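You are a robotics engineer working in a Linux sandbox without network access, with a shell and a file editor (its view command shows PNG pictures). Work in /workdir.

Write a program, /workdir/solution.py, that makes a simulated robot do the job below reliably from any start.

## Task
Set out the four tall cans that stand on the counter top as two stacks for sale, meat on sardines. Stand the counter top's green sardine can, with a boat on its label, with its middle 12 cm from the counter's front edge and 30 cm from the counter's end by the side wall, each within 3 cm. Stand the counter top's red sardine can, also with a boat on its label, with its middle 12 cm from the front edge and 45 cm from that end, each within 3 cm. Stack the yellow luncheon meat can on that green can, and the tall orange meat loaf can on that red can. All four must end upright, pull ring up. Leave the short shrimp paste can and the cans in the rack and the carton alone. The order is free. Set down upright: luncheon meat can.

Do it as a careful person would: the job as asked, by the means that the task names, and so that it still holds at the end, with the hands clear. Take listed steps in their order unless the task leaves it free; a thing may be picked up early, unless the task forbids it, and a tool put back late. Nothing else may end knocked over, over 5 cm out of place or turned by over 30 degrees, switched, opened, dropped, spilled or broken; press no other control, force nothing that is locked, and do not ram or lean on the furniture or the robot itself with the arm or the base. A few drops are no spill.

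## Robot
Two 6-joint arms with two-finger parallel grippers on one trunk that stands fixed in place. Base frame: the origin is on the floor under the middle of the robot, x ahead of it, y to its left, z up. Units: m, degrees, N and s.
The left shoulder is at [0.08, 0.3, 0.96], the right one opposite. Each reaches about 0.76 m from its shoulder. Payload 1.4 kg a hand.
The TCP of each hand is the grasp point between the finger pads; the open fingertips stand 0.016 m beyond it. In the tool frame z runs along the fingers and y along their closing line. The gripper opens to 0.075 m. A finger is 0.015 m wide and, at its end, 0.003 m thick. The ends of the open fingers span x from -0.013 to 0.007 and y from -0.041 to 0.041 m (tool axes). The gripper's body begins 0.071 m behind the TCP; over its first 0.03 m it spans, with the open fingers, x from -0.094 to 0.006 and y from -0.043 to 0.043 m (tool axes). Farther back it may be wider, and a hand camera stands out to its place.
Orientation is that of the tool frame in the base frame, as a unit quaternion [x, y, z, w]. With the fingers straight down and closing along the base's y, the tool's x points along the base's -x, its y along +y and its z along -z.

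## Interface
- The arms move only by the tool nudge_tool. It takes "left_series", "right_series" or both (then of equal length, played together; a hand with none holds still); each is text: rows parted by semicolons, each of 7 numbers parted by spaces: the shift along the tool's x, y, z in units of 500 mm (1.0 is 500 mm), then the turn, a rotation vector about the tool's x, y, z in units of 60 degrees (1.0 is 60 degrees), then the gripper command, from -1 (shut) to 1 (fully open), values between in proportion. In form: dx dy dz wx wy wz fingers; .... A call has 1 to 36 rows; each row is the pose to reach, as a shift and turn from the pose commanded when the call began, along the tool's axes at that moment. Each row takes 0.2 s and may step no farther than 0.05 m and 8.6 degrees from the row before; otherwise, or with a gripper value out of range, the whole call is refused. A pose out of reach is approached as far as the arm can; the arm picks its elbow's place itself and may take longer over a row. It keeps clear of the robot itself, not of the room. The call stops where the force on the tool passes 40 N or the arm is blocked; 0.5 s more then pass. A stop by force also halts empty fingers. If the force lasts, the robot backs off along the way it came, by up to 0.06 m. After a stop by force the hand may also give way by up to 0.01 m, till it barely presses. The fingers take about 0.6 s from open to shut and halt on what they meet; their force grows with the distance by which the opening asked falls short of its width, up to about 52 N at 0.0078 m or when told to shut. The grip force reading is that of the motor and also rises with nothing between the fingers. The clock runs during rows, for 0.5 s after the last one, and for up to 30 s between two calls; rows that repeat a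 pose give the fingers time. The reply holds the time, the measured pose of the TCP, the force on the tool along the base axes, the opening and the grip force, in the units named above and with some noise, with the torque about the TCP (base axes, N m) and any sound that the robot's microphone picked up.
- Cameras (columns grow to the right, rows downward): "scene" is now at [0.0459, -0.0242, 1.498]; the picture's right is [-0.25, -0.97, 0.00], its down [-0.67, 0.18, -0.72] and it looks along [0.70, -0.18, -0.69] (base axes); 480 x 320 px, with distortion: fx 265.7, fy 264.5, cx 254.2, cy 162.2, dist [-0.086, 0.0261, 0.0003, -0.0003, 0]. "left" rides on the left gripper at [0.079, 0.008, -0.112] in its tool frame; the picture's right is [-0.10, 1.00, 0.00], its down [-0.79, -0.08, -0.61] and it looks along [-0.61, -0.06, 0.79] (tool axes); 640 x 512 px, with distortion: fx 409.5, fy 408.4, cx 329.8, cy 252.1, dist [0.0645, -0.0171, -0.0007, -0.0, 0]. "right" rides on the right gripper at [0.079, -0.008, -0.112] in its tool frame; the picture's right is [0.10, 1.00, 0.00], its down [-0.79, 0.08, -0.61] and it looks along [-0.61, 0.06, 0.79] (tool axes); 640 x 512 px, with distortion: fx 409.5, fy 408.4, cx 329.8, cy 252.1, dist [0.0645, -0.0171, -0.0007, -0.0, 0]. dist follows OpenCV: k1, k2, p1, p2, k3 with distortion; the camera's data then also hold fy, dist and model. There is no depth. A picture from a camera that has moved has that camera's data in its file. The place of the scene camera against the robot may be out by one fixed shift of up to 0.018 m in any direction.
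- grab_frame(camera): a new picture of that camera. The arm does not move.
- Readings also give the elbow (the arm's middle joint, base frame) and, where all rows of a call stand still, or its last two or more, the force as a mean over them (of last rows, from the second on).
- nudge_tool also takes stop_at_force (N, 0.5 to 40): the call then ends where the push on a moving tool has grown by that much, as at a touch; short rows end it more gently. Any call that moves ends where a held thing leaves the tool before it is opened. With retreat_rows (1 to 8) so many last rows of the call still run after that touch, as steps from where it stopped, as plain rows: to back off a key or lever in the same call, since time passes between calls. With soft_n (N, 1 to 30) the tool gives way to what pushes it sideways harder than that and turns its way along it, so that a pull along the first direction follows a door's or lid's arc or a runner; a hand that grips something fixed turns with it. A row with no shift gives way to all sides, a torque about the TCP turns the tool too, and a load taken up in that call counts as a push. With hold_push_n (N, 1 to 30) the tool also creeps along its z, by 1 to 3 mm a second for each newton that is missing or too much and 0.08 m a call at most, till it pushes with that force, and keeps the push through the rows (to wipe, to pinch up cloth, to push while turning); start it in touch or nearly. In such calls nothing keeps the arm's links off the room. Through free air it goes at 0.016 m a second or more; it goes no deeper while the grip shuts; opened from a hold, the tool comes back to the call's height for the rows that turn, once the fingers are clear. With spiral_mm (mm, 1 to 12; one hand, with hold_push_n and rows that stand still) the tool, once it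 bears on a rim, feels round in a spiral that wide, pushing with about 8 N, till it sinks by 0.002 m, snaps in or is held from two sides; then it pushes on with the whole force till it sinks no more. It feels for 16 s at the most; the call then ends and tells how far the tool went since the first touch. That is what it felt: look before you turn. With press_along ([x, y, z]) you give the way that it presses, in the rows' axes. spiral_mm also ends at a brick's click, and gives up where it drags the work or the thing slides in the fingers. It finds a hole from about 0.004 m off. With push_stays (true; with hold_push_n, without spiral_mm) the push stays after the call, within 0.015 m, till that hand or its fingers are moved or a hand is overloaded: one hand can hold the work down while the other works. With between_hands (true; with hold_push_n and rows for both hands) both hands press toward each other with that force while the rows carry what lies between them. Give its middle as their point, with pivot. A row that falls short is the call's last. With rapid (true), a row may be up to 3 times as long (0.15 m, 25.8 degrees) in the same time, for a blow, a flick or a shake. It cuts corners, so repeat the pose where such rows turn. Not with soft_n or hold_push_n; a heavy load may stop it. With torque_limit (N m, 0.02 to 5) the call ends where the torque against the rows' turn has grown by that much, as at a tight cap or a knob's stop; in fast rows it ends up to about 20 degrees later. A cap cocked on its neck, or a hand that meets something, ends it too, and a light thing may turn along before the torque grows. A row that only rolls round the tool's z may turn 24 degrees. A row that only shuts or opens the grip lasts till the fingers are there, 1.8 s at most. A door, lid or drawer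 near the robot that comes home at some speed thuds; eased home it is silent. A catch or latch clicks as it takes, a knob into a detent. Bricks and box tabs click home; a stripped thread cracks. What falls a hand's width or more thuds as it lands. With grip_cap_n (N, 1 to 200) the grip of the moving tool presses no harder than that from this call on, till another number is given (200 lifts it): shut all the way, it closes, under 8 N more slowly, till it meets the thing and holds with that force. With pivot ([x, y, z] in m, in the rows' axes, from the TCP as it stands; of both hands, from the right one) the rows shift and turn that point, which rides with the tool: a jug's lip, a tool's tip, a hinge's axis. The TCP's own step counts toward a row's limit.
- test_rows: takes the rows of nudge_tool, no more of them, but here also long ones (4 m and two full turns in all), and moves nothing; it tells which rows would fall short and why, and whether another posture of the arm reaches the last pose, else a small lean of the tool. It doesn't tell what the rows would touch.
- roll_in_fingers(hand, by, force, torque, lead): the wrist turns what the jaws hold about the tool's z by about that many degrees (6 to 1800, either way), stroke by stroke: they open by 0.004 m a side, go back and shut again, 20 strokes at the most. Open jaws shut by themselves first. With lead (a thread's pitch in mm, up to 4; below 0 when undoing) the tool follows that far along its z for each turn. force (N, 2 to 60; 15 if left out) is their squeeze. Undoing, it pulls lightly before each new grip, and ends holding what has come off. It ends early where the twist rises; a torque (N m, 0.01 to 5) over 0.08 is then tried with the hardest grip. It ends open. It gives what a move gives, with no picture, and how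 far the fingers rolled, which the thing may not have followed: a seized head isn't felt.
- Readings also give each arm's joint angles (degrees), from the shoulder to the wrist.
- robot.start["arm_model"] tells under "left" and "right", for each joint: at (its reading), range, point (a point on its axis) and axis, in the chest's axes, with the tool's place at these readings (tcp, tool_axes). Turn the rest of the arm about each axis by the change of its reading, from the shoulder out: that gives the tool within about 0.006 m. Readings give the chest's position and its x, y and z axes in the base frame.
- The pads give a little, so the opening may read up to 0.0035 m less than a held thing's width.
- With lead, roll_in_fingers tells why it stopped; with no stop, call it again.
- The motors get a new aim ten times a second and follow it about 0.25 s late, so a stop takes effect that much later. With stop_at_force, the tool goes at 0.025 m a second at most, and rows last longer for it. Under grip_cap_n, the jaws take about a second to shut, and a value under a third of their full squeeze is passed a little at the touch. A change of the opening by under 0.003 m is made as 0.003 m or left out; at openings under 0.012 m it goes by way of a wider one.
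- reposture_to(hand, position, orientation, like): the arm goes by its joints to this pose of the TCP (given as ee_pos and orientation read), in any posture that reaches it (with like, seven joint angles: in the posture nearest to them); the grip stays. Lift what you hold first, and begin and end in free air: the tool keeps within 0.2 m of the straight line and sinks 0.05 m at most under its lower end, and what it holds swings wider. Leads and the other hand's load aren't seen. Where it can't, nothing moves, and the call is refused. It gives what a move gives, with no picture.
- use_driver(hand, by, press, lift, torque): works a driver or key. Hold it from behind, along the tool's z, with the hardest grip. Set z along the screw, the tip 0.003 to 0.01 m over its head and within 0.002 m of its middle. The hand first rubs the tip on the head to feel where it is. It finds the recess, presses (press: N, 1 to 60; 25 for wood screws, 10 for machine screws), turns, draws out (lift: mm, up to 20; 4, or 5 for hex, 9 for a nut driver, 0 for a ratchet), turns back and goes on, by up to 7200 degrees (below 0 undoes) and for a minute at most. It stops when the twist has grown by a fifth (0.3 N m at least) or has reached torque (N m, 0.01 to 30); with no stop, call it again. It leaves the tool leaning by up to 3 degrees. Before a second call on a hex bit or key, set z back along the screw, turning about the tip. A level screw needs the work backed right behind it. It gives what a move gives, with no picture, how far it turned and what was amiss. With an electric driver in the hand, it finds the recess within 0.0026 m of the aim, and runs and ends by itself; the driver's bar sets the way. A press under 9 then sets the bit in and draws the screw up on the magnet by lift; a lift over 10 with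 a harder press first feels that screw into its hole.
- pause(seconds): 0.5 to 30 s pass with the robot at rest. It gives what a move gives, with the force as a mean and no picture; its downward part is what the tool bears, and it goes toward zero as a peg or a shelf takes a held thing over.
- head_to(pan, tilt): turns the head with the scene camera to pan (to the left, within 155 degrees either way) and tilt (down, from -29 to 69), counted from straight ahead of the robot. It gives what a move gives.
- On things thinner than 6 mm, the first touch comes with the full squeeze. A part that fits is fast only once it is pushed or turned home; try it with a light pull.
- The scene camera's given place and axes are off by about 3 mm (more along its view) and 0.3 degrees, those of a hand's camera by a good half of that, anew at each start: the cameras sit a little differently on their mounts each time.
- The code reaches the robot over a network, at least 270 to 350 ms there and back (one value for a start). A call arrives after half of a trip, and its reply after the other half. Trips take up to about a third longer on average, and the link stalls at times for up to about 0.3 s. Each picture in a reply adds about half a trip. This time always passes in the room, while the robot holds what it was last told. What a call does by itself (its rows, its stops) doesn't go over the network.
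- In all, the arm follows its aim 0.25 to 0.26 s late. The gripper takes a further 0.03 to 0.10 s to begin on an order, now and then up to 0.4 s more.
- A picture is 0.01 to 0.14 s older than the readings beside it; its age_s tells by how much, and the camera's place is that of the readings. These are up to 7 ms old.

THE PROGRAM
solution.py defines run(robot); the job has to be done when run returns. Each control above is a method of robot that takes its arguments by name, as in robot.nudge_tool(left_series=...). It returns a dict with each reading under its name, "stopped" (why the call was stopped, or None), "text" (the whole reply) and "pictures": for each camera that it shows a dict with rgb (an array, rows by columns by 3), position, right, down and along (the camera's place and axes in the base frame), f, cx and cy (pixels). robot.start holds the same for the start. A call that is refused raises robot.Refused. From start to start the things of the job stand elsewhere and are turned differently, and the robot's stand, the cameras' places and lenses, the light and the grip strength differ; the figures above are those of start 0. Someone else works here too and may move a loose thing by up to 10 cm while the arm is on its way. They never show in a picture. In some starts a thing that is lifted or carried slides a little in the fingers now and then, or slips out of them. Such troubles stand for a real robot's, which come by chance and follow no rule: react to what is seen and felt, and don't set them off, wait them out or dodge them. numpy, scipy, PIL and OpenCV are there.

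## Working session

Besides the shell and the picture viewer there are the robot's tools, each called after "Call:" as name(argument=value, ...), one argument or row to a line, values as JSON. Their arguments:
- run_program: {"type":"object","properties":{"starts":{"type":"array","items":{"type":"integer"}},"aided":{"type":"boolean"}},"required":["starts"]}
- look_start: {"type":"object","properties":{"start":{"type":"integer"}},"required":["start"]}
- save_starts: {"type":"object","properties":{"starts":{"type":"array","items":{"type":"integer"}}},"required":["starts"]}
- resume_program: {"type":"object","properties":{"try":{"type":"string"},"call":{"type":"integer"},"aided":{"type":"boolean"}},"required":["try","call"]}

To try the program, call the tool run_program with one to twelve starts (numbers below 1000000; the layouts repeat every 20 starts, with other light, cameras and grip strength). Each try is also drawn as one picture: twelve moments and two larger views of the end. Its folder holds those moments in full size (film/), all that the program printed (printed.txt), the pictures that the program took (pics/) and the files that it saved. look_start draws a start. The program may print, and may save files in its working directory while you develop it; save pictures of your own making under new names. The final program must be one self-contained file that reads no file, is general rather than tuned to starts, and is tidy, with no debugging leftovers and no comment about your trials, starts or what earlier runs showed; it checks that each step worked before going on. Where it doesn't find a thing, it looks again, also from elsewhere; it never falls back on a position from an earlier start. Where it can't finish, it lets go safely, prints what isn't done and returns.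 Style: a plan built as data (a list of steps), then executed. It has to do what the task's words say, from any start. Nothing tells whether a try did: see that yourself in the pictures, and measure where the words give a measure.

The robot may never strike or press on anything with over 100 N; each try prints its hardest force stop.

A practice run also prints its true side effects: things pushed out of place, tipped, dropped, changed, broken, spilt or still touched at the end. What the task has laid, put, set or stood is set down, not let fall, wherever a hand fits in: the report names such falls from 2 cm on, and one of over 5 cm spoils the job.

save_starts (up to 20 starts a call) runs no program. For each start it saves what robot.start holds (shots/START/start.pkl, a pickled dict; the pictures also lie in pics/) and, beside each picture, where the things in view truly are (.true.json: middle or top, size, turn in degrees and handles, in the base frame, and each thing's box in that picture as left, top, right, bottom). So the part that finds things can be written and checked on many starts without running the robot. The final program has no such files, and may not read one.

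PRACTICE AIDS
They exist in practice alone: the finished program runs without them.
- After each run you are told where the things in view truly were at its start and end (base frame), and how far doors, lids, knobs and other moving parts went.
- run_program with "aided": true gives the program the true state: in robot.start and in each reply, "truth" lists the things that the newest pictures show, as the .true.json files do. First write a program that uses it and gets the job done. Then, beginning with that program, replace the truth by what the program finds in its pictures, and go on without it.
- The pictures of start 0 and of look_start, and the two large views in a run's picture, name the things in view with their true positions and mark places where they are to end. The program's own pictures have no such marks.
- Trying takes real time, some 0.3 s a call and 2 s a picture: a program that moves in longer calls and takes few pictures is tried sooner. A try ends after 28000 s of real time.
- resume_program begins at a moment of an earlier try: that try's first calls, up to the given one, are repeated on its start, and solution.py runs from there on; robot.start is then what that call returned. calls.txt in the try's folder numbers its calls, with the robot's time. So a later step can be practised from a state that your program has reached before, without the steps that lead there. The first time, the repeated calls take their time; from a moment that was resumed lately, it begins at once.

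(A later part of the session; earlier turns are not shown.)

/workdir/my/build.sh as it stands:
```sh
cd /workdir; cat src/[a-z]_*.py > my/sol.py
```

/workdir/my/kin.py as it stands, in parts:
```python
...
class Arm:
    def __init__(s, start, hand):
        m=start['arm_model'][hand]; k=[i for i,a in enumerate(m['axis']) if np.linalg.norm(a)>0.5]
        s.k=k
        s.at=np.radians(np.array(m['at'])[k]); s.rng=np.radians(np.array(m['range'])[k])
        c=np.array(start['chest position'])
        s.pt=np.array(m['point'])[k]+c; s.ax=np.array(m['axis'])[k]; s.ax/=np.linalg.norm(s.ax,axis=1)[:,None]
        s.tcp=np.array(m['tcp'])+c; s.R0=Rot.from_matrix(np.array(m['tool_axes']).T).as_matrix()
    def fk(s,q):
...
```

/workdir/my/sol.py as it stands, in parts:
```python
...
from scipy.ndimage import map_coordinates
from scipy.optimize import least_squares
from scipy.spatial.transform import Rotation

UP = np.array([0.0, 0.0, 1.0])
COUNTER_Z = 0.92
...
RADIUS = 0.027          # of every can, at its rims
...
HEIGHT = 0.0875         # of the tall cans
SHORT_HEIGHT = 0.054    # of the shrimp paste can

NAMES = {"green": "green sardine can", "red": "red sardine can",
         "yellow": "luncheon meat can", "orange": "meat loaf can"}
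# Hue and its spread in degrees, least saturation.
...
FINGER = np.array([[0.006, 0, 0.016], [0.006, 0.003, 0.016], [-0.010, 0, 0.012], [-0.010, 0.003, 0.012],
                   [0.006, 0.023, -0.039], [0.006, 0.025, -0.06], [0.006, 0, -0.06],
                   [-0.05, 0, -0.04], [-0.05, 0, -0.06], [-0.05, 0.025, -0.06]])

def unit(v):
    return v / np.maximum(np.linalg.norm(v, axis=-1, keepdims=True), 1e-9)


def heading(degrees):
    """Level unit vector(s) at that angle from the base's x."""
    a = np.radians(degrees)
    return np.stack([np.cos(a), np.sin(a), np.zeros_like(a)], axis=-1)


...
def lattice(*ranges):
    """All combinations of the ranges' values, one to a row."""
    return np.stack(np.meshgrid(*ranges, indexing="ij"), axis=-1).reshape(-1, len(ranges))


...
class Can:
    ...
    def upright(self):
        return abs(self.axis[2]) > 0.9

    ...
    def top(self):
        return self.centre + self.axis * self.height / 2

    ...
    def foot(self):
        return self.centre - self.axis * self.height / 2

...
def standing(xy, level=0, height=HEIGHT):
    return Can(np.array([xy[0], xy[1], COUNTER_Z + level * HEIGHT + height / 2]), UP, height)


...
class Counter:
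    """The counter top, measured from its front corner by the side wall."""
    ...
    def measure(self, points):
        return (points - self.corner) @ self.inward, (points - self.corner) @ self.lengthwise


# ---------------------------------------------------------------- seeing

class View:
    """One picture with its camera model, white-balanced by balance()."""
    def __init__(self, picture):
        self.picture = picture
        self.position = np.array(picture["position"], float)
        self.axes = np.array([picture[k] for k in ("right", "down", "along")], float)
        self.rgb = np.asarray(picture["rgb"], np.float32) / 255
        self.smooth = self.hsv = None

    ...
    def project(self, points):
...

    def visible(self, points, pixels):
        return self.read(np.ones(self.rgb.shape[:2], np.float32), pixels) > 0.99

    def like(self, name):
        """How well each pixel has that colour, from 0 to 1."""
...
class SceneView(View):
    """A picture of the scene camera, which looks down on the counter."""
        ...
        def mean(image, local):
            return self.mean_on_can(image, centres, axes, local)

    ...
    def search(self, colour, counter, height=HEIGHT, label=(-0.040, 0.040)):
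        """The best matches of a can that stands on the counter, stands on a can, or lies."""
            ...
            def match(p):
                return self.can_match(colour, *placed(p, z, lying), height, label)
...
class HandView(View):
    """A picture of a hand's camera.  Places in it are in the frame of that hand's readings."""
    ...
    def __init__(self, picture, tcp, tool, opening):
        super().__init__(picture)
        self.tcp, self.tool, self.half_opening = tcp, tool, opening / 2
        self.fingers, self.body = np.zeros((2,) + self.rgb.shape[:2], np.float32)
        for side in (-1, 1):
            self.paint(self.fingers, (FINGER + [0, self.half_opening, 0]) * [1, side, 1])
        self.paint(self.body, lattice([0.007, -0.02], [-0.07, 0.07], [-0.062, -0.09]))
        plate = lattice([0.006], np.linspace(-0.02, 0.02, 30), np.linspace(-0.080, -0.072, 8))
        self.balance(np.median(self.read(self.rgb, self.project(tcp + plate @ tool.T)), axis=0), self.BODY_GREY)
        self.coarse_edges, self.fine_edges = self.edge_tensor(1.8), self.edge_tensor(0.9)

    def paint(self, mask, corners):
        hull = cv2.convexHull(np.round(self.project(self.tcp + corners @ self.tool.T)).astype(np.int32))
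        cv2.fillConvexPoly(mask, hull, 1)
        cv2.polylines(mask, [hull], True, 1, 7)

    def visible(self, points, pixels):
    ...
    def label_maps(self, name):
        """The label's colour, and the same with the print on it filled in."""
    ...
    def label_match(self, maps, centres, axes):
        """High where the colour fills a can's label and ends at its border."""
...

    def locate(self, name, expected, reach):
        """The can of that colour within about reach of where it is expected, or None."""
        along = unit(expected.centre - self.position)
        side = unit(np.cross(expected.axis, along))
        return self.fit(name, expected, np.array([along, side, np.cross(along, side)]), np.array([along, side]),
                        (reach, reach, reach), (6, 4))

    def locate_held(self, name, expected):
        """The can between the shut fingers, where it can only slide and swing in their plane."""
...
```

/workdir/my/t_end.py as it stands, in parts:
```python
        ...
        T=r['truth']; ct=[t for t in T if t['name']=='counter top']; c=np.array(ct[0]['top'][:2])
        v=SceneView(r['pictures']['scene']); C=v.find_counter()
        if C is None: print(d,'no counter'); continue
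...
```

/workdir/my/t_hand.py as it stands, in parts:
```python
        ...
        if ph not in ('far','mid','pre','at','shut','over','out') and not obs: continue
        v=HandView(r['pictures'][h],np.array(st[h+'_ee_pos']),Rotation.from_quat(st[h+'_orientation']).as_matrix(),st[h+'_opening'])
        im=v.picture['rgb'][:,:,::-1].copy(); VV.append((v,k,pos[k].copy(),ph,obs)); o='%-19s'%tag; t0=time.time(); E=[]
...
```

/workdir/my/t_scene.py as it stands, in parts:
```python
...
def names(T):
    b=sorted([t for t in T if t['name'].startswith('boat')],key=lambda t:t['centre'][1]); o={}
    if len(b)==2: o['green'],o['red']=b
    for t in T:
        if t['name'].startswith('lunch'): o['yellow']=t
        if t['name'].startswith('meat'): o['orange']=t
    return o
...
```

```bash
cd /workdir && cat > src/c_arm.py <<'EOF'


# ---------------------------------------------------------------- moving

class Trouble(Exception):
    """A step did not go as planned."""


@dataclass
class Pose:
    """A TCP with the tool's axes as columns, or an array of them."""
    tcp: np.ndarray
    tool: np.ndarray

    def __getitem__(self, index):
        return Pose(self.tcp[index], self.tool[index])

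    def shifted(self, shift):
        tcp = self.tcp + shift
        return Pose(tcp, np.broadcast_to(self.tool, tcp.shape + (3,)))

    def back(self, distance):
        return self.shifted(-np.asarray(distance)[..., None] * self.tool[..., 2])

    def place(self, local):
        return self.tcp[..., None, :] + local @ np.swapaxes(self.tool, -1, -2)

    def carry(self, can):
        """Where a can is that is given in the tool frame."""
        return Can(self.tcp + self.tool @ can.centre, self.tool @ can.axis)

    def relative(self, can):
        return Can((can.centre - self.tcp) @ self.tool, can.axis @ self.tool)


def joined(poses):
    return Pose(np.concatenate([p.tcp.reshape(-1, 3) for p in poses]),
                np.concatenate([p.tool.reshape(-1, 3, 3) for p in poses]))


def tool_frame(azimuth, pitch):
    """The fingers close level and point toward the azimuth, pitched up from straight down."""
    angles = np.stack(np.broadcast_arrays(azimuth, 180 - pitch), axis=-1)
    return Rotation.from_euler("ZY", angles, degrees=True).as_matrix()


def route(start, goal, vias=(), step=0.02, count=None):
    """Evenly spaced poses from start to goal, with the TCP passing the vias."""
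    corners = np.array([start.tcp, *vias, goal.tcp])
    run = np.r_[0, np.cumsum(np.linalg.norm(np.diff(corners, axis=0), axis=1) + 1e-9)]
    turn = Rotation.from_matrix(goal.tool @ start.tool.T).as_rotvec()
    count = count or 2 + int(max(run[-1] / step, np.degrees(np.linalg.norm(turn)) / 4.5))
    share = np.linspace(0, 1, count)
    return Pose(np.stack([np.interp(share * run[-1], run, c) for c in corners.T], axis=-1),
                Rotation.from_rotvec(np.outer(share, turn)).as_matrix() @ start.tool)


@dataclass
class Balls:
    """A shape made of balls."""
    centres: np.ndarray
    radii: np.ndarray

    def distance(self, points):
        return (cdist(points.reshape(-1, 3), self.centres) - self.radii).min(-1).reshape(points.shape[:-1])


class Arm:
    """Kinematics of one arm, for arrays of joint angles in radians."""

    def __init__(self, model, chest):
        self.turning = np.linalg.norm(model["axis"], axis=1) > 0.5
        self.rest = np.radians(model["at"])[self.turning]
        self.limits = np.radians(model["range"])[self.turning].T + np.radians([[4], [-4]])
        self.points = np.array(model["point"])[self.turning] + chest
        self.axes = unit(np.array(model["axis"])[self.turning])
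        self.end = Pose(np.array(model["tcp"]) + chest, Rotation.from_matrix(np.array(model["tool_axes"]).T).as_matrix())

    def forward(self, joints):
        """The tool's poses, and the point and axis of each joint."""
        turn, shift = np.tile(np.eye(3), (len(joints), 1, 1)), 0.0
        points, axes = [], []
        for point, axis, angle in zip(self.points, self.axes, (joints - self.rest).T):
            points.append(turn @ point + shift)
            axes.append(turn @ axis)
            turn = turn @ Rotation.from_rotvec(np.outer(angle, axis)).as_matrix()
            shift = points[-1] - turn @ point
        return Pose(turn @ self.end.tcp + shift, turn @ self.end.tool), np.stack(points, 1), np.stack(axes, 1)

    def inverse(self, goals):
        """Joint angles for the poses, and whether each is reached."""
        joints = np.tile(self.rest, (len(goals.tcp), 1))
        missing = np.ones(len(joints), bool)
        for _ in range(30):
            now, points, axes = self.forward(joints[missing])
            wanted = goals[missing]
            error = np.c_[wanted.tcp - now.tcp, 0.1 * np.cross(now.tool, wanted.tool, axis=1).sum(-1)]
            effect = np.concatenate([np.cross(axes, now.tcp[:, None] - points), 0.2 * axes], axis=-1)
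            step = np.linalg.solve(effect @ np.swapaxes(effect, 1, 2) + 1e-4 * np.eye(6), effect @ error[..., None])
            step = step[..., 0] / np.maximum(np.abs(step).max(1) / 0.4, 1)
            joints[missing] = np.clip(joints[missing] + step, *self.limits)
            missing[missing] = np.linalg.norm(error, axis=1) > 2e-4
            if not missing.any():
                break
        return joints, ~missing


class Hand:
    """One arm with its gripper.  Poses are in the scene camera's frame: readings, shifted and twisted."""
    FRICTION_LAG = np.radians([0.18, 0.45, 0.45, 0.5, 0.3, 0.25])
    STIFFNESS = np.array([80.0, 80, 80, 10, 10, 10])

    def __init__(self, robot, side, readings):
        self.robot, self.side, self.readings = robot, side, readings
        self.outward = 1 if side == "left" else -1
        self.arm = Arm(robot.start["arm_model"][side], np.array(robot.start["chest position"]))
        self.shift, self.twist = np.zeros(3), np.eye(3)
        self.lag, self.sag = np.zeros(6), np.zeros(6)
        self.fingers = 1
        self.held = None

    @property
    def opening(self):
        return self.readings[self.side + "_opening"]

    def read_pose(self):
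        return Pose(np.array(self.readings[self.side + "_ee_pos"]),
                    Rotation.from_quat(self.readings[self.side + "_orientation"]).as_matrix())

    def pose(self):
        read = self.read_pose()
        return Pose(read.tcp + self.shift, read.tool @ self.twist)

    def solve(self, poses):
        return self.arm.inverse(Pose(poses.tcp - self.shift, poses.tool @ self.twist.T))

    def shape(self, poses, held=None):
        """Balls that cover the hand, the forearm and a held can at these poses; and which poses are reached."""
        joints, reached = self.solve(poses)
        elbow, wrist, roll = np.moveaxis(self.arm.forward(joints)[1][:, 2:5] + self.shift, 1, 0)
        finger = FINGER_BALLS + [0, RADIUS if held else OPENING / 2, 0, 0]
        balls = [finger, finger * [1, -1, 1, 1], BODY_BALLS]
        if held:
            rims = lattice([-1, 1], range(0, 360, 45))
            across = np.array([[0, 1, 0], np.cross([0, 1, 0], held.axis), [0, 0, 0]])
            balls.append(np.c_[held.centre + np.outer(rims[:, 0] * (HEIGHT / 2 - 0.008), held.axis)
                               + (RADIUS - 0.006) * heading(rims[:, 1]) @ across, np.full(len(rims), 0.008)])
        balls = np.vstack(balls)
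        forearm = np.concatenate([np.linspace(elbow, wrist, 5, axis=1), roll[:, None]], axis=1)
        return (np.concatenate([poses.place(balls[:, :3]), forearm], axis=1),
                np.r_[balls[:, 3], np.full(6, 0.048)], reached)

    def obstacle(self):
        centres, radii, _ = self.shape(joined([self.pose()]), self.held)
        return Balls(centres[0], radii + 0.02)

    def send(self, rows):
        series = ";".join(" ".join(f"{value:.5f}" for value in (*row, self.fingers)) for row in rows)
        reply = self.robot.nudge_tool(**{self.side + "_series": series})
        self.readings.update(reply)
        if reply["stopped"]:
            self.lag, self.sag = np.zeros(6), np.zeros(6)
            raise Trouble(f"the {self.side} hand stopped: {reply['stopped']}")

    def follow(self, path):
        """Move along the poses, aiming ahead by what friction and the load take from each joint."""
        joints, _ = self.solve(path)
        poses, points, axes = self.arm.forward(joints)
        sags = np.cross(axes, poses.tcp[:, None] - points)[..., 2] * (WEIGHT if self.held else 0) / self.STIFFNESS
        aims = [joints[0] + self.lag + self.sag]
        for before, after, self.sag in zip(joints, joints[1:], sags[1:]):
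            self.lag = np.clip(self.lag + 4 * (after - before), -self.FRICTION_LAG, self.FRICTION_LAG)
            aims.append(after + self.lag + self.sag)
        aims = self.arm.forward(np.array(aims))[0]
        for first in range(0, len(joints) - 1, 35):
            origin, rows = aims[first], aims[first + 1:first + 36]
            turns = Rotation.from_matrix(origin.tool.T @ rows.tool).as_rotvec(degrees=True)
            rows = np.c_[(rows.tcp - origin.tcp) @ origin.tool / 0.5, turns / 60]
            self.send([*rows, rows[-1]])
        if np.linalg.norm(self.pose().tcp - path.tcp[-1]) > 0.035:
            raise Trouble(f"the {self.side} hand fell short of its aim")

    def go(self, goal, step=0.015):
        self.follow(route(self.pose(), goal, step=step))

    def settle(self, goal, tolerance=0.002):
        for _ in range(4):
            if np.linalg.norm(self.pose().tcp - goal.tcp) < tolerance:
                break
            self.go(goal)

    def set_fingers(self, command):
        self.fingers = command
        self.send(np.zeros((5, 6)))

    def release(self):
        self.held, self.sag = None, np.zeros(6)
        self.set_fingers(1)

    def view(self):
        picture = dict(self.robot.grab_frame(camera=self.side)["pictures"][self.side])
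        read, pose = self.read_pose(), self.pose()
        turn = pose.tool @ read.tool.T
        picture["position"] = pose.tcp + turn @ (picture["position"] - read.tcp)
        picture.update({key: turn @ picture[key] for key in ("right", "down", "along")})
        return HandView(picture, pose.tcp, pose.tool, self.opening)

    def level_by(self, can):
        """Correct the tool's roll by a can that was seen and truly stands upright."""
        tool = self.pose().tool
        forward = unit(np.cross(tool[:, 1], UP))
        roll = 0.7 * (np.cross(can.axis, UP) @ forward)
        self.twist = self.twist @ Rotation.from_rotvec(roll * forward @ tool).as_matrix()
EOF
python - <<'EOF'
s=open('/workdir/src/a_head.py').read()
s=s.replace("from scipy.optimize import least_squares\n","from scipy.spatial.distance import cdist\n")
s=s.replace("SHORT_HEIGHT = 0.054    # of the shrimp paste can\n","SHORT_HEIGHT = 0.054    # of the shrimp paste can\nWEIGHT = 1.9\nOPENING = 0.075\n")
s=s.replace('''

def unit(v):''','''# Balls (x, y, z, radius) that cover a finger, counted likewise, and the rest of the hand.
FINGER_BALLS = np.array([[-0.002, -0.002, 0.009, 0.008], [-0.005, 0.001, -0.012, 0.012], [-0.006, 0.012, -0.036, 0.013],
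                         [-0.006, 0.013, -0.054, 0.013], [-0.04, 0.010, -0.05, 0.016], [-0.07, 0.008, -0.06, 0.02]])
BODY_BALLS = np.array([[-0.012, -0.026, -0.08, 0.021], [-0.012, 0.026, -0.08, 0.021], [-0.07, -0.026, -0.08, 0.026],
                       [-0.07, 0.026, -0.08, 0.026], [-0.044, 0, -0.12, 0.04], [-0.044, 0, -0.16, 0.04],
                       [0.012, 0, -0.12, 0.015], [0.045, 0, -0.12, 0.017], [0.087, 0, -0.122, 0.026]])


def unit(v):''',1)
s=s.replace('''        return (points - self.corner) @ self.inward, (points - self.corner) @ self.lengthwise
''','''        return (points - self.corner) @ self.inward, (points - self.corner) @ self.lengthwise

    def distance(self, points):
        before, above = -self.measure(points)[0], points[..., 2] - COUNTER_Z
        return np.where(before > 0, np.hypot(before, np.maximum(above, 0)), above)
''')
open('/workdir/src/a_head.py','w').write(s)
EOF
sh my/build.sh; cat > my/t_reach.py <<'EOF'
import sys,time; sys.path.insert(0,'my')
from sol import *
import pickle
class R: start=pickle.load(open('shots/0/start.pkl','rb'))
h=Hand(R,'right',dict(R.start))
for pitch in (-30,-15,0,20,35,45,55,62,68,80):
    print('pitch',pitch); 
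    o=''
    for y in (-0.35,-0.25,-0.15,-0.05,0.05,0.15):
        G=lattice(np.arange(0.25,0.9,0.01),np.arange(-80,81,10.))
        t0=time.time()
        q,ok=h.solve(Pose(np.c_[G[:,0],np.full(len(G),y),np.full(len(G),0.98)],tool_frame(G[:,1],pitch)))
        o+=' y%.2f x %.2f..%.2f'%(y,G[ok,0].min(),G[ok,0].max()) if ok.any() else ' none'
    print(o,'%.2fs'%(time.time()-t0))
for p in ([0.28,-0.34,1.10],[0.30,-0.36,1.10],[0.31,-0.30,1.09]):
  for az in (-10,0,10):
    q,ok=h.solve(joined([Pose(np.array(p),tool_frame(az,50))])); print(p,az,ok,np.degrees(q).round(), h.arm.forward(q)[1][0,2:5].round(2).tolist())
EOF
python my/t_reach.py
```

```text
pitch -30
 y-0.35 x 0.25..0.41 y-0.25 x 0.25..0.41 y-0.15 x 0.25..0.48 y-0.05 x 0.25..0.49 y0.05 x 0.25..0.48 y0.15 x 0.25..0.35 0.09s
pitch -15
 y-0.35 x 0.25..0.44 y-0.25 x 0.25..0.44 y-0.15 x 0.25..0.46 y-0.05 x 0.25..0.46 y0.05 x 0.25..0.39 y0.15 x 0.25..0.25 0.09s
pitch 0
 y-0.35 x 0.25..0.45 y-0.25 x 0.25..0.45 y-0.15 x 0.25..0.44 y-0.05 x 0.25..0.40 y0.05 x 0.25..0.29 none 0.09s
pitch 20
 y-0.35 x 0.25..0.56 y-0.25 x 0.25..0.56 y-0.15 x 0.25..0.54 y-0.05 x 0.25..0.50 y0.05 x 0.25..0.42 y0.15 x 0.25..0.29 0.09s
pitch 35
 y-0.35 x 0.25..0.63 y-0.25 x 0.25..0.63 y-0.15 x 0.25..0.61 y-0.05 x 0.25..0.58 y0.05 x 0.25..0.52 y0.15 x 0.25..0.42 0.13s
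pitch 45
 y-0.35 x 0.25..0.68 y-0.25 x 0.25..0.68 y-0.15 x 0.25..0.66 y-0.05 x 0.25..0.63 y0.05 x 0.25..0.57 y0.15 x 0.25..0.49 0.10s
pitch 55
 y-0.35 x 0.25..0.72 y-0.25 x 0.25..0.72 y-0.15 x 0.25..0.71 y-0.05 x 0.25..0.68 y0.05 x 0.25..0.63 y0.15 x 0.25..0.55 0.07s
pitch 62
 y-0.35 x 0.25..0.75 y-0.25 x 0.25..0.75 y-0.15 x 0.25..0.74 y-0.05 x 0.25..0.71 y0.05 x 0.25..0.66 y0.15 x 0.25..0.59 0.06s
pitch 68
 y-0.35 x 0.25..0.77 y-0.25 x 0.25..0.77 y-0.15 x 0.25..0.76 y-0.05 x 0.25..0.73 y0.05 x 0.25..0.68 y0.15 x 0.25..0.62 0.09s
pitch 80
 y-0.35 x 0.25..0.81 y-0.25 x 0.25..0.81 y-0.15 x 0.25..0.79 y-0.05 x 0.25..0.77 y0.05 x 0.25..0.72 y0.15 x 0.25..0.66 0.06s
[0.28, -0.34, 1.1] -10 [ True] [[-11. -40. 114.  56.  90.  -0.]] [[-0.09, -0.27, 1.16], [0.13, -0.31, 1.29], [0.21, -0.33, 1.27]]
[0.28, -0.34, 1.1] 0 [ True] [[-18. -39. 113.  57.  76. -12.]] [[-0.08, -0.25, 1.16], [0.13, -0.32, 1.29], [0.21, -0.35, 1.27]]
[0.28, -0.34, 1.1] 10 [ True] [[-25. -37. 112.  61.  64. -24.]] [[-0.06, -0.24, 1.17], [0.14, -0.34, 1.29], [0.21, -0.37, 1.27]]
[0.3, -0.36, 1.1] -10 [ True] [[-17. -35. 113.  53.  85.  -4.]] [[-0.07, -0.26, 1.18], [0.15, -0.33, 1.29], [0.23, -0.35, 1.27]]
[0.3, -0.36, 1.1] 0 [ True] [[-23. -34. 112.  55.  72. -15.]] [[-0.06, -0.25, 1.18], [0.15, -0.34, 1.29], [0.23, -0.37, 1.27]]
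[0.3, -0.36, 1.1] 10 [ True] [[-29. -31. 109.  59.  62. -27.]] [[-0.04, -0.24, 1.19], [0.16, -0.35, 1.29], [0.23, -0.39, 1.27]]
[0.31, -0.3, 1.09] -10 [ True] [[  6. -35. 115.  52. 102.  11.]] [[-0.07, -0.31, 1.18], [0.16, -0.29, 1.28], [0.24, -0.28, 1.26]]
[0.31, -0.3, 1.09] 0 [ True] [[ -0. -36. 115.  51.  90.  -0.]] [[-0.08, -0.3, 1.17], [0.15, -0.3, 1.28], [0.24, -0.3, 1.26]]
[0.31, -0.3, 1.09] 10 [ True] [[ -6. -35. 115.  52.  77. -11.]] [[-0.07, -0.28, 1.18], [0.16, -0.31, 1.28], [0.24, -0.32, 1.26]]
```

```bash
cd /workdir && cat > src/d_job.py <<'EOF'


# ---------------------------------------------------------------- the job

@dataclass
class Stand:
    """Step: stand a can at a measured spot of the counter top."""
    can: str
    from_front: float
    from_end: float
    base = None

    def __str__(self):
        return (f"stand the {NAMES[self.can]} {self.from_front * 100:.0f} cm from the front edge "
                f"and {self.from_end * 100:.0f} cm from the end")

    def goal(self, job):
        return standing(job.counter.point(self.from_front, self.from_end))

    def tolerance(self, job):
        return 0.023 if job.can_on(self.can) else 0.015


@dataclass
class Stack:
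    """Step: stack a can on another."""
    can: str
    base: str

    def __str__(self):
        return f"stack the {NAMES[self.can]} on the {NAMES[self.base]}"

    def goal(self, job):
        return standing(job.cans[self.base].centre, level=1)

    def tolerance(self, job):
        return 0.013


PLAN = [
    Stand("green", from_front=0.12, from_end=0.30),
    Stand("red", from_front=0.12, from_end=0.45),
    Stack("yellow", base="green"),
    Stack("orange", base="red"),
]

MOST_MOVES = 16
HEAD_POSES = [(-14, 46), (-5, 50), (-22, 52), (3, 44), (-10, 38)]
LEAST_MATCH = {"green": 0.6, "red": 0.78, "yellow": 0.7, "orange": 0.9}
GRIPS = [(55, 0.014), (45, 0.014), (62, 0.017), (68, 0.025)]    # pitch, height over the can's middle
LOOKS = [0.16, 0.11, 0.07, 0.04]    # how far back along the fingers the hand looks on its way to a can
HOVER = 0.024                       # a can is carried this high over where it stands
AMPLE_ROOM, LEAST_ROOM = 0.025, 0.004


def grip_at(pitch, height):
    """A can in the tool frame, as the fingers take it at that pitch and height."""
    return Pose(np.array([0.004, 0, height]), tool_frame(0, pitch)).relative(Can(np.zeros(3), UP))


def holding(grip, can, azimuth):
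    """The pose(s) of a hand that has the upright can in that grip."""
    tool = tool_frame(azimuth, np.degrees(np.arctan2(-grip.axis[0], -grip.axis[2])))
    return Pose(can.centre - tool @ grip.centre, tool)


def apart(a, b):
    return np.linalg.norm(a.centre - b.centre)


class Job:
    def __init__(self, robot):
        self.robot = robot
        readings = dict(robot.start)
        self.hands = [Hand(robot, side, readings) for side in ("left", "right")]
        self.counter = self.scene = None
        self.cans = {}          # where each can was last seen
        self.in_view = set()    # those that the scene camera saw in its last picture
        self.found = set()      # those that any camera saw in the last survey

    # ---- finding things

    def look_at_scene(self):
        self.scene = SceneView(self.robot.grab_frame(camera="scene")["pictures"]["scene"])

    def find_counter(self):
        """Turn the head until two pictures agree on the counter's corner."""
        earlier = []
        for pan, tilt in HEAD_POSES:
            self.robot.head_to(pan=pan, tilt=tilt)
            self.look_at_scene()
            counter = self.scene.find_counter()
            if counter and any(np.linalg.norm(counter.corner - corner) < 0.015 for corner in earlier):
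                self.counter = counter
                return
            earlier += [counter.corner] if counter else []
        raise Trouble("the counter's corner was not found")

    def glance(self):
        """Note where the scene camera sees the cans now."""
        self.look_at_scene()
        self.in_view = set()
        for name in NAMES:
            ranked = []
            for can, quality in self.scene.search(self.scene.like(name), self.counter):
                supported = can.foot[2] < COUNTER_Z + HEIGHT / 2 or any(
                    apart(can, standing(self.cans[other].centre, level=1)) < RADIUS for other in self.cans.keys() - {name})
                unmoved = name in self.cans and apart(can, self.cans[name]) < 0.015
                quality += 0.12 * unmoved - 0.05 * (not can.upright)
                if supported and quality > LEAST_MATCH[name]:
                    ranked.append((quality, can))
            if ranked:
                self.cans[name] = max(ranked, key=lambda match: match[0])[1]
                self.in_view.add(name)

    def find_short_can(self):
        """The shrimp paste can has the colour of the meat loaf can, and is only to be kept clear of."""
        colour = self.scene.like("orange")
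        self.scene.paint(colour, self.cans["orange"].centre + lattice(*[[-0.03, 0.03]] * 2, [-0.045, 0.045]), 0)
        can, quality = self.scene.search(colour, self.counter, SHORT_HEIGHT, (-0.024, 0.006))[0]
        if quality > 0.9:
            self.cans["short"] = can

    def survey(self):
        self.glance()
        if "orange" in self.in_view:
            self.find_short_can()
        self.found = set(self.in_view)

    def can_on(self, name):
        above = standing(self.cans[name].centre, level=1)
        return next((other for other, can in self.cans.items() if apart(can, above) < RADIUS), None)

    def holds(self, step):
        if not {step.can, step.base or step.can} <= self.found:
            return False
        can = self.cans[step.can]
        return can.upright and apart(can, step.goal(self)) < step.tolerance(self)

    # ---- planning

    def other(self, hand):
        return self.hands[1 - self.hands.index(hand)]

    def obstacles(self, hand, without=()):
        return [self.counter, self.other(hand).obstacle(),
                *(can for name, can in self.cans.items() if name not in without)]

    @staticmethod
    def room(hand, poses, obstacles, held=None):
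        """The hand's least distance from the obstacles at each pose; -1 out of reach."""
        centres, radii, reached = hand.shape(poses, held)
        gaps = np.min([(thing.distance(centres) - radii).min(-1) for thing in obstacles], axis=0)
        return np.where(reached, gaps, -1)

    def stance(self, hand, grip, can, obstacles):
        """Merit and azimuth of the best way for a hand to come to a can and leave it; no merit without room."""
        azimuths = np.arange(-75, 76, 7.5)
        poses = holding(grip, can, azimuths)
        lane = [poses.back(distance) for distance in (0, 0.02, 0.04, 0.07, 0.11, 0.16)] + [poses.shifted(HOVER * UP)]
        room = self.room(hand, joined(lane), obstacles).reshape(len(lane), -1).min(0)
        stretched = ~hand.solve(poses.shifted(0.03 * heading(azimuths)))[1]
        merit = np.minimum(room, AMPLE_ROOM) - 0.008 * stretched - 0.00008 * np.abs(azimuths + 30 * hand.outward)
        merit[room < LEAST_ROOM] = -np.inf
        return merit.max(), azimuths[np.argmax(merit)]

    def plan_move(self, name, goal, without=()):
        """The best hand, grip and azimuth to take a can to the goal, or None."""
        options = []
        for hand in self.hands:
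            obstacles = self.obstacles(hand, {name, *without})
            for pitch, height in GRIPS:
                grip = grip_at(pitch, height)
                taking, azimuth = self.stance(hand, grip, self.cans[name], obstacles)
                leaving, _ = self.stance(hand, grip, goal, obstacles)
                nearness = 0.01 * hand.outward * (self.cans[name].centre[1] + goal.centre[1])
                options.append((taking + leaving + nearness - 0.0003 * abs(pitch - 55), hand, grip, azimuth))
        merit, *move = max(options, key=lambda option: option[0])
        crowded = any(apart(can, goal) < 2 * RADIUS + 0.015 for other, can in self.cans.items()
                      if other not in {name, *without})
        return move if np.isfinite(merit) and not crowded else None

    def free_spot(self, near):
        """A bare place on the counter near that point, away from the cans and from where they are to stand."""
        spots = self.counter.point(*lattice(np.arange(0.07, 0.24, 0.02), np.arange(0.12, 0.62, 0.02)).T)
        taken = [can.centre for can in self.cans.values()] + [step.goal(self).centre for step in PLAN if not step.base]
        space = cdist(spots[:, :2], np.array(taken)[:, :2]).min(-1)
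        patches = self.scene.project(spots[:, None] + RADIUS * heading(np.arange(0, 360, 30)))
        merit = (np.minimum(space, 0.13) - 0.1 * np.linalg.norm(spots - near, axis=-1)
                 + 0.05 * self.scene.read(self.scene.bare, patches).mean(-1))
        return standing(spots[np.argmax(merit)])

    def travel(self, hand, goal, without=()):
        """Go by a short way with room to spare; a held can stays low where it can."""
        start, obstacles = hand.pose(), self.obstacles(hand, without)
        ends = np.array([start.tcp, goal.tcp])
        low, high = np.sort(ends[:, 2])
        ways = [[]] + [np.c_[ends[:, :2], [z, z]] for z in (low, high, high + 0.05, high + 0.10, high + 0.15)]
        ways += [np.c_[[ends[:, :2].mean(0) + offset] * 2, ends[:, 2]]
                 for offset in lattice(*[np.linspace(-0.12, 0.12, 7)] * 2)]
        paths = joined([route(start, goal, vias, count=30) for vias in ways])
        room = self.room(hand, paths, obstacles, hand.held).reshape(len(ways), -1)[:, 1:]
        tcps = paths.tcp.reshape(len(ways), -1, 3)
        toll = 1 + 40 * np.maximum(1 - room / AMPLE_ROOM, 0) ** 2 + 8 * bool(hand.held) * (tcps[:, 1:, 2] - low)
        cost = toll.mean(-1) * np.linalg.norm(np.diff(tcps, axis=1), axis=-1).sum(-1)
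        best = np.argmin(cost)
        if room[best].min() < min(0, room[best, 0]):
            raise Trouble(f"the {hand.side} hand has no clear way")
        hand.follow(route(start, goal, ways[best], step=0.018 if hand.held else 0.028))

    # ---- handling

    def sight(self, hand, name, reach):
        """Find a standing can with the hand's camera, and correct the hand's place by it."""
        can = self.cans[name]
        seen = hand.view().locate(name, can, reach)
        if seen is None:
            raise Trouble(f"the {hand.side} hand's camera does not see the {NAMES[name]}")
        if apart(seen, can) > 0.018:
            self.glance()
            if apart(self.cans[name], can) > 0.008 or apart(seen, can) > 1.2 * reach:
                raise Trouble(f"the {NAMES[name]} has moved")
        relative = hand.pose().relative(seen)
        hand.level_by(seen)
        hand.shift = hand.shift + can.centre - hand.pose().carry(relative).centre

    def check_grip(self, hand, name):
        """Make sure that the can is between the fingers, and see how it sits there."""
        if abs(hand.opening - 2 * RADIUS) > 0.007:
            raise Trouble(f"the {NAMES[name]} is not in the fingers")
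        pose = hand.pose()
        seen = hand.view().locate_held(name, pose.carry(hand.held))
        if seen is None:
            raise Trouble(f"the {NAMES[name]} is not seen in the fingers")
        hand.held = pose.relative(seen)

    def take(self, hand, name, grip, azimuth):
        target = holding(grip, self.cans[name], azimuth)
        self.travel(hand, target.back(LOOKS[0]))
        self.sight(hand, name, 0.05)
        for distance in LOOKS[1:]:
            hand.go(target.back(distance))
            self.sight(hand, name, 0.016)
        hand.settle(target.back(LOOKS[-1]), 0.004)
        hand.go(target, step=0.012)
        hand.settle(target, 0.004)
        if not hand.view().shows(name, self.cans[name]):
            raise Trouble(f"the {NAMES[name]} has moved")
        hand.set_fingers(-1)
        hand.held = hand.pose().relative(self.cans[name])
        self.check_grip(hand, name)
        hand.shift = hand.shift + self.cans[name].centre - hand.pose().carry(hand.held).centre
        lifted = hand.pose().shifted(HOVER * UP)
        hand.go(lifted, step=0.008)
        hand.settle(lifted, 0.006)
        self.check_grip(hand, name)

    def post_watcher(self, watcher, base, holder_poses, holder_azimuth):
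        """Bring the free hand to where its camera sees the stack from the side of the other hand."""
        stack = self.cans[base].centre
        azimuths, pitches = lattice(np.arange(-75, 76, 7.5), [55, 45]).T
        poses = Pose(stack - 0.165 * heading(azimuths) + 0.09 * UP, tool_frame(azimuths, pitches))
        centres, radii, _ = self.other(watcher).shape(holder_poses)
        holder = Balls(centres.reshape(-1, 3), np.tile(radii, len(centres)))
        room = self.room(watcher, poses, [*self.obstacles(watcher), holder])
        sight_lines = np.linspace(stack, stack - 0.3 * heading(azimuths), 20)
        clear = np.min([can.distance(sight_lines).min(0) for name, can in self.cans.items() if name != base], axis=0)
        merit = (np.minimum(room, 0.04) + 0.5 * np.minimum(clear, 0.04) - 0.0003 * (55 - pitches)
                 - 0.0004 * np.abs(watcher.outward * (holder_azimuth - azimuths) - 80))
        if room[np.argmax(merit)] < LEAST_ROOM:
            raise Trouble(f"the {watcher.side} hand has no place to watch from")
        self.travel(watcher, poses[np.argmax(merit)])
        self.sight(watcher, base, 0.05)

    def align(self, hand, name, base, azimuth):
        """Correct the hand's place by what the other hand sees, until the held can is right over the base."""
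        watcher, under = self.other(hand), self.cans[base]
        for gain in (1.0, 0.7, 0.6, 0.5, 0.5, 0.5):
            hand.settle(holding(hand.held, standing(under.centre, level=1), azimuth).shifted(HOVER * UP))
            view = watcher.view()
            seen_under = view.locate(base, under, 0.016)
            if seen_under is None or apart(seen_under, under) > 0.015:
                raise Trouble(f"the {NAMES[base]} has moved")
            offset = seen_under.top - under.top
            pose = hand.pose().shifted(offset)
            view.hide_fingers(pose, hand.opening)
            seen = view.locate(name, pose.carry(hand.held), 0.016)
            if seen is None:
                self.check_grip(hand, name)
                continue
            hand.shift = hand.shift + gain * (seen.foot - pose.carry(hand.held).foot)
            if np.linalg.norm((seen.foot - seen_under.top)[:2]) < 0.003:
                return
        raise Trouble(f"the {NAMES[name]} could not be brought over the {NAMES[base]}")

    @staticmethod
    def lower(hand, resting):
        """Go down in small steps, until what the can stands on keeps the hand from following."""
        hand.settle(resting.shifted(0.009 * UP))
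        for gap in np.arange(0.005, -0.028, -0.004):
            aim = resting.shifted(gap * UP)
            hand.go(aim)
            if hand.pose().tcp[2] - aim.tcp[2] > 0.0055:
                return
        raise Trouble("the can met nothing to stand on")

    def put(self, hand, name, goal, base=None):
        _, azimuth = self.stance(hand, hand.held, goal, self.obstacles(hand, {name}))
        hovering = holding(hand.held, goal, azimuth).shifted(HOVER * UP)
        if base:
            self.post_watcher(self.other(hand), base, hovering.back([0, 0.06, 0.12]), azimuth)
        self.travel(hand, hovering, {name})
        self.check_grip(hand, name)
        if base:
            self.align(hand, name, base, azimuth)
        self.lower(hand, holding(hand.held, goal, azimuth))
        hand.release()
        self.cans[name] = goal

    def move(self, name, goal, base=None):
        """Take a can to the goal; or, if another can hinders that, take that one aside."""
        rider = self.can_on(name)
        move = None if rider else self.plan_move(name, goal)
        if move is None:
            others = sorted(NAMES.keys() - {name, base}, key=lambda other: apart(self.cans[other], goal))
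            name = rider or next((other for other in others if self.plan_move(name, goal, {other})), None)
            if name is None:
                raise Trouble("no hand gets to the can")
            name = self.can_on(name) or name
            goal, base = self.free_spot(self.cans[name].centre), None
            move = self.plan_move(name, goal)
            if move is None:
                raise Trouble(f"the {NAMES[name]} is in the way")
        hand, grip, azimuth = move
        self.take(hand, name, grip, azimuth)
        self.put(hand, name, goal, base)

    # ---- before and after a move

    @staticmethod
    def park_pose(hand):
        return Pose(np.array([0.30, 0.34 * hand.outward, 1.12]), tool_frame(-5 * hand.outward, 55))

    def raise_hands(self):
        for hand in self.hands:
            start = hand.pose()
            hand.go(start.shifted(max(1.06 - start.tcp[2], 0.01) * UP), step=0.025)
            hand.go(self.park_pose(hand), step=0.025)

    def withdraw(self):
        """Set down what a hand still holds, back out along the fingers and clear the counter."""
        for hand in sorted(self.hands, key=lambda hand: hand.held is None):
            if hand.held and hand.opening > RADIUS:
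                self.abandon(hand)
            if hand.fingers < 0:
                hand.release()
            pose = hand.pose()
            if np.linalg.norm(pose.tcp - self.park_pose(hand).tcp) > 0.06:
                if any(can.distance(pose.tcp) < 0.08 for can in self.cans.values()):
                    hand.go(pose.back(0.11))
                self.travel(hand, self.park_pose(hand))

    def abandon(self, hand):
        raise NotImplementedError


def run(robot):
    job = Job(robot)
    left = list(PLAN)
    try:
        job.raise_hands()
        job.find_counter()
        for moves in range(MOST_MOVES + 1):
            job.survey()
            left = [step for step in PLAN if not job.holds(step)]
            if not left or moves == MOST_MOVES:
                break
            step = left[0]
            try:
                job.move(step.can, step.goal(job), step.base)
            except (Trouble, robot.Refused) as trouble:
                print(f"Could not {step} this time: {trouble}")
            job.withdraw()
    except (Trouble, robot.Refused) as trouble:
        print(f"Giving up: {trouble}")
    for step in left:
        print(f"Not done: {step}")
    if not left:
        print("Both stacks stand.")
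EOF
python - <<'EOF'
s=open('/workdir/src/b_vision.py').read()
s=s.replace('''    def visible(self, points, pixels):
        return self.read(np.ones''','''    def paint(self, image, points, value=1, border=3):
        """Fill the outline of these points in the image."""
        hull = cv2.convexHull(np.round(self.project(points)).astype(np.int32))
        cv2.fillConvexPoly(image, hull, value)
        cv2.polylines(image, [hull], True, value, 2 * border + 1)

    def visible(self, points, pixels):
        return self.read(np.ones''',1)
s=s.replace('''            self.paint(self.fingers, (FINGER + [0, self.half_opening, 0]) * [1, side, 1])
        self.paint(self.body, lattice([0.007, -0.02], [-0.07, 0.07], [-0.062, -0.09]))
''','''            self.paint(self.fingers, tcp + (FINGER + [0, self.half_opening, 0]) * [1, side, 1] @ tool.T)
        self.paint(self.body, tcp + lattice([0.007, -0.02], [-0.07, 0.07], [-0.062, -0.09]) @ tool.T)
''',1)
s=s.replace('''    def paint(self, mask, corners):
        hull = cv2.convexHull(np.round(self.project(self.tcp + corners @ self.tool.T)).astype(np.int32))
        cv2.fillConvexPoly(mask, hull, 1)
        cv2.polylines(mask, [hull], True, 1, 7)
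''','''    def hide_fingers(self, pose, opening):
        """Leave out what the nearer finger of the other hand covers."""
        side = np.sign((self.position - pose.tcp) @ pose.tool[:, 1])
        self.paint(self.body, pose.place((FINGER + [0, opening / 2, 0]) * [1, side, 1]), border=5)
''',1)
s=s.replace('''    def locate(self, name, expected, reach):''','''    def shows(self, name, can):
        """Whether that can is still about there."""
        centres = can.centre + lattice(*[[-0.004, 0, 0.004]] * 3)
        return self.label_match(self.label_maps(name), centres, can.axis).max() > 0.5

    def locate(self, name, expected, reach):''',1)
open('/workdir/src/b_vision.py','w').write(s)
EOF
cat > my/dbg.py <<'EOF'


# ---- development wrapper (not part of the final program)
import pickle as _pk, traceback as _tb, copy as _cp
_LOG = []
_run = run
def _pr(*a):
    open('trace.txt', 'a').write(' '.join(map(str, a)) + '\n')
def _mm(v): return np.round(np.asarray(v) * 1000, 1).tolist()
class _Spy:
    def __init__(s, r):
        s.r = r; s.start = r.start; s.Refused = r.Refused; s.true = {}; s.tilt = {}; s.t = 0; s.held = None; s.corner = None
        s.upd(r.start)
    def upd(s, rep):
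        s.t = rep.get('time_s', s.t)
        T = rep.get('truth') or []
        boats = sorted([t for t in T if t['name'].startswith('boat')], key=lambda t: t['centre'][1])
        for t in T:
            n = t['name']
            if n == 'counter top': s.corner = np.array(t['top']) - [0.282, 0.618, 0]
            if n.startswith('boat'):
                if 'green' not in s.true or 'red' not in s.true:
                    if len(boats) < 2: continue
                    k = 'green' if t is boats[0] else 'red'
                else: k = min(('green', 'red'), key=lambda k: np.linalg.norm(s.true[k] - t['centre']))
            elif n.startswith('lunch'): k = 'yellow'
            elif n.startswith('meat'): k = 'orange'
            else: continue
            if k in s.true and k != s.held and (np.linalg.norm(s.true[k] - t['centre']) > 0.003 or abs(s.tilt[k] - t['tilt']) > 3):
                _say('   TRUE moved', k, _mm(s.true[k]), '->', _mm(t['centre']), t['tilt'])
            s.true[k] = np.array(t['centre']); s.tilt[k] = t['tilt']
    def __getattr__(s, name):
        f = getattr(s.r, name)
        def call(**kw):
            rep = f(**kw); s.upd(rep)
            _LOG.append((name, kw, {k: v for k, v in rep.items() if k != 'pictures'}))
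            return rep
        return call
_S = [None]
def _say(*a):
    _pr('%.0fs' % (_S[0].t if _S[0] else 0), *a); print('%.0fs' % (_S[0].t if _S[0] else 0), *a)
_fit = HandView.fit
def _fit2(self, name, expected, *a):
    r = _fit(self, name, expected, *a); S = _S[0]
    can, ql, qe = self.last
    _LOG.append(('fit', dict(picture=self.picture, tcp=self.tcp, tool=self.tool, opening=2 * self.half_opening, name=name, expected=(expected.centre, expected.axis), args=a,
                             body=self.body > 0.5, found=(can.centre, can.axis), q=(ql, qe), true=_cp.deepcopy(S.true), tilt=dict(S.tilt), t=S.t, ok=r is not None), None))
    _pr('  fit', name, 'OK' if r else 'NONE', 'd', _mm(can.centre - expected.centre), 'tilt', np.round(np.degrees(can.axis[:2]), 1).tolist(), 'q %.2f %.2f' % (ql, qe), 'vs true', _mm(can.centre - S.true[name]) if name in S.true else '', S.tilt.get(name))
    return r
HandView.fit = _fit2
_follow = Hand.follow
def _follow2(self, path):
    p0 = self.pose()
    try: _follow(self, path)
    finally:
        p = self.pose()
        _pr('%.0fs' % _S[0].t, self.side, 'move', _mm(path.tcp[-1] - p0.tcp), 'err', _mm(p.tcp - path.tcp[-1]), np.round(Rotation.from_matrix(p.tool @ path.tool[-1].T).as_rotvec(degrees=True), 1).tolist(), 'shift', _mm(self.shift), 'op', self.opening)
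Hand.follow = _follow2
_glance = Job.glance
def _glance2(self):
    _glance(self); S = _S[0]
    _LOG.append(('scene', dict(picture=self.scene.picture, true=_cp.deepcopy(S.true), tilt=dict(S.tilt), corner=S.corner, t=S.t), None))
    _pr('GLANCE', {k: (_mm(self.counter.measure(c.centre)), round(c.centre[2], 3), k in self.in_view) for k, c in self.cans.items()})
Job.glance = _glance2
_take = Job.take
def _take2(self, hand, name, grip, azimuth, *a):
    _pr('TAKE', name, hand.side, 'az', azimuth, 'pitch', round(np.degrees(np.arctan2(-grip.axis[0], -grip.axis[2]))))
    _take(self, hand, name, grip, azimuth, *a)
Job.take = _take2
_setf = Hand.set_fingers
def _setf2(self, c):
    S = _S[0]
    if c < 0 and S.true: S.held = min(S.true, key=lambda k: np.linalg.norm(S.true[k] - self.read_pose().tcp))
    b = S.true.get(S.held); bt = S.tilt.get(S.held)
    _setf(self, c)
    if S.held: _pr('FINGERS', c, S.held, _mm(b), bt, '->', _mm(S.true[S.held]), S.tilt[S.held], 'op', self.opening)
    if c > 0: S.held = None
Hand.set_fingers = _setf2
def run(robot):
    S = _S[0] = _Spy(robot)
    try: _run(S)
    except Exception: print(_tb.format_exc()[-900:])
    finally:
        if S.corner is not None and len(S.true) == 4:
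            T = S.true
            print('END t %.0f green' % S.t, _mm((T['green'] - S.corner - [0.12, 0.30, 0])[:2]), 'red', _mm((T['red'] - S.corner - [0.12, 0.45, 0])[:2]), 'y-g', _mm(T['yellow'] - T['green']), 'o-r', _mm(T['orange'] - T['red']), list(S.tilt.values()))
        _pk.dump(_LOG, open('log.pkl', 'wb'))
EOF
cat > my/build.sh <<'EOF'
cd /workdir; cat src/[a-z]_*.py > my/sol.py
if [ "$1" = dbg ]; then cat my/sol.py my/dbg.py > solution.py; fi
if [ "$1" = final ]; then cp my/sol.py solution.py; fi
EOF
sh my/build.sh dbg
cat > my/t_plan.py <<'EOF'
import sys,time,json; sys.path.insert(0,'my')
from sol import *
from t_scene import names
import pickle
for s in range(20):
    class R: start=pickle.load(open(f'shots/{s}/start.pkl','rb'))
    T=json.load(open(f'shots/{s}/pics/000_scene.true.json'))['things']
    fl=[t for t in T if 'front flap' in t['name']]; ct=[t for t in T if t['name']=='counter top']
    c=np.array(ct[0]['top'][:2]) if ct else np.array(fl[0]['centre'][:2])-[0.023,0.25]
    J=Job(R); J.counter=Counter(np.r_[c-[0.282,0.618],0.92],np.array([1.,0,0]),np.array([0,1.,0]))
    for h in J.hands:
        p=J.park_pose(h); h.readings[h.side+'_ee_pos']=p.tcp; h.readings[h.side+'_orientation']=Rotation.from_matrix(p.tool).as_quat()
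    J.cans={k:standing(t['centre']) for k,t in names(T).items()}
    o='%2d %s'%(s,c); t0=time.time()
    for st in PLAN:
        g=st.goal(J); m=J.plan_move(st.can,g)
        if m is None: o+='| NONE'; J.cans[st.can]=g; continue
        h,grip,az=m; ob=J.obstacles(h,{st.can})
        m1,_=J.stance(h,grip,J.cans[st.can],ob); m2,az2=J.stance(h,grip,g,ob)
        o+='| %s p%2.0f az %3.0f %2.0f -> %3.0f %2.0f'%(h.side[0],np.degrees(np.arctan2(-grip.axis[0],-grip.axis[2])),az,m1*1000,az2,m2*1000)
        J.cans[st.can]=g
    print(o,'%.1fs'%(time.time()-t0))
EOF
python my/t_plan.py
```

```text
 0 [0.7 0.2]| r p55 az  30 25 ->  30 25| l p55 az -60 14 -> -30 25| r p55 az  38 22 ->  30 25| l p55 az -30  8 -> -30 25 1.7s
 1 [0.6 0.3]| r p55 az  30 25 ->  30 25| l p55 az -30 25 -> -30 25| r p55 az  68 18 ->  30 25| l p45 az -45 17 -> -30 25 1.7s
 2 [0.6 0.2]| r p55 az  30 25 ->  30 25| l p55 az -30 25 -> -30 25| r p45 az  45 24 ->  30 25| l p45 az -38 18 -> -30 25 1.6s
 3 [0.6 0.3]| r p55 az  30 25 ->  30 25| l p55 az -30 25 -> -30 25| r p55 az  75 15 ->  30 25| l p55 az -68 22 -> -30 25 1.6s
 4 [0.6 0.2]| r p55 az  30 25 ->  30 25| l p55 az -38 24 -> -30 25| r p55 az  75 21 ->  30 25| l p55 az -52 23 -> -30 25 1.6s
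 5 [0.6 0.2]| r p55 az  30 25 ->  30 25| l p55 az -30 25 -> -30 25| r p45 az  52 21 ->  30 25| l p45 az -30 20 -> -30 25 1.7s
 6 [0.7 0.3]| r p55 az  30 25 ->  30 25| l p55 az -30 25 -> -30 25| r p62 az  38 15 ->  30 25| l p55 az -45 24 -> -30 25 1.8s
 7 [0.6 0.2]| r p55 az  30 25 ->  30 25| l p55 az -30 25 -> -30 25| r p55 az  68 22 ->  30 25| l p45 az -45 21 -> -30 25 1.9s
 8 [0.6 0.2]| r p55 az  45 24 ->  30 25| l p55 az -30 25 -> -30 25| r p45 az  38 24 ->  30 25| l p45 az -38 24 -> -30 25 1.7s
 9 [0.6 0.2]| r p55 az  30 25 ->  30 25| l p55 az -30 25 -> -30 25| r p55 az  52 23 ->  30 25| l p45 az -38 23 -> -30 25 1.5s
10 [0.6 0.3]| r p55 az  30 25 ->  30 25| l p55 az -30 25 -> -30 25| r p45 az  38 22 ->  30 25| l p45 az -45 24 -> -30 25 1.5s
11 [0.6 0.2]| r p55 az  30 25 ->  30 25| l p55 az -30 25 -> -30 25| r p45 az  38 18 ->  30 25| l p55 az -68 22 -> -30 25 1.8s
12 [0.6 0.3]| r p55 az  30 25 ->  30 25| l p55 az -30 25 -> -30 25| l p45 az -30 18 -> -30 25| l p45 az -45 24 -> -30 25 1.7s
13 [0.6 0.2]| r p55 az  30 25 ->  30 25| l p55 az -30 25 -> -30 25| r p45 az  52 23 ->  30 25| l p45 az -38 23 -> -30 25 1.8s
14 [0.6 0.2]| r p55 az  30 25 ->  30 25| l p55 az -30 24 -> -30 25| r p45 az  38 24 ->  30 25| l p45 az -38 19 -> -30 25 2.0s
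15 [0.6 0.2]| r p55 az  30 25 ->  30 25| l p55 az -30 25 -> -30 25| r p55 az  45 24 ->  30 25| l p55 az -38 24 -> -30 25 1.6s
16 [0.7 0.2]| r p55 az  30 25 ->  30 25| l p55 az -45 24 -> -30 25| r p55 az  38 17 ->  30 25| l p55 az -38  7 -> -30 25 1.7s
17 [0.6 0.3]| r p55 az  45 24 ->  30 25| l p55 az -30 25 -> -30 25| r p45 az  38 20 ->  30 25| l p45 az -38 20 -> -30 25 1.6s
18 [0.6 0.2]| r p55 az  30 25 ->  30 25| l p55 az -30 25 -> -30 25| r p45 az  52 21 ->  30 25| l p55 az -60 23 -> -30 25 1.9s
19 [0.6 0.2]| r p55 az  52 23 ->  30 25| l p55 az -30 25 -> -30 25| r p55 az  45 24 ->  30 25| l p55 az -38 24 -> -30 25 1.7s
```

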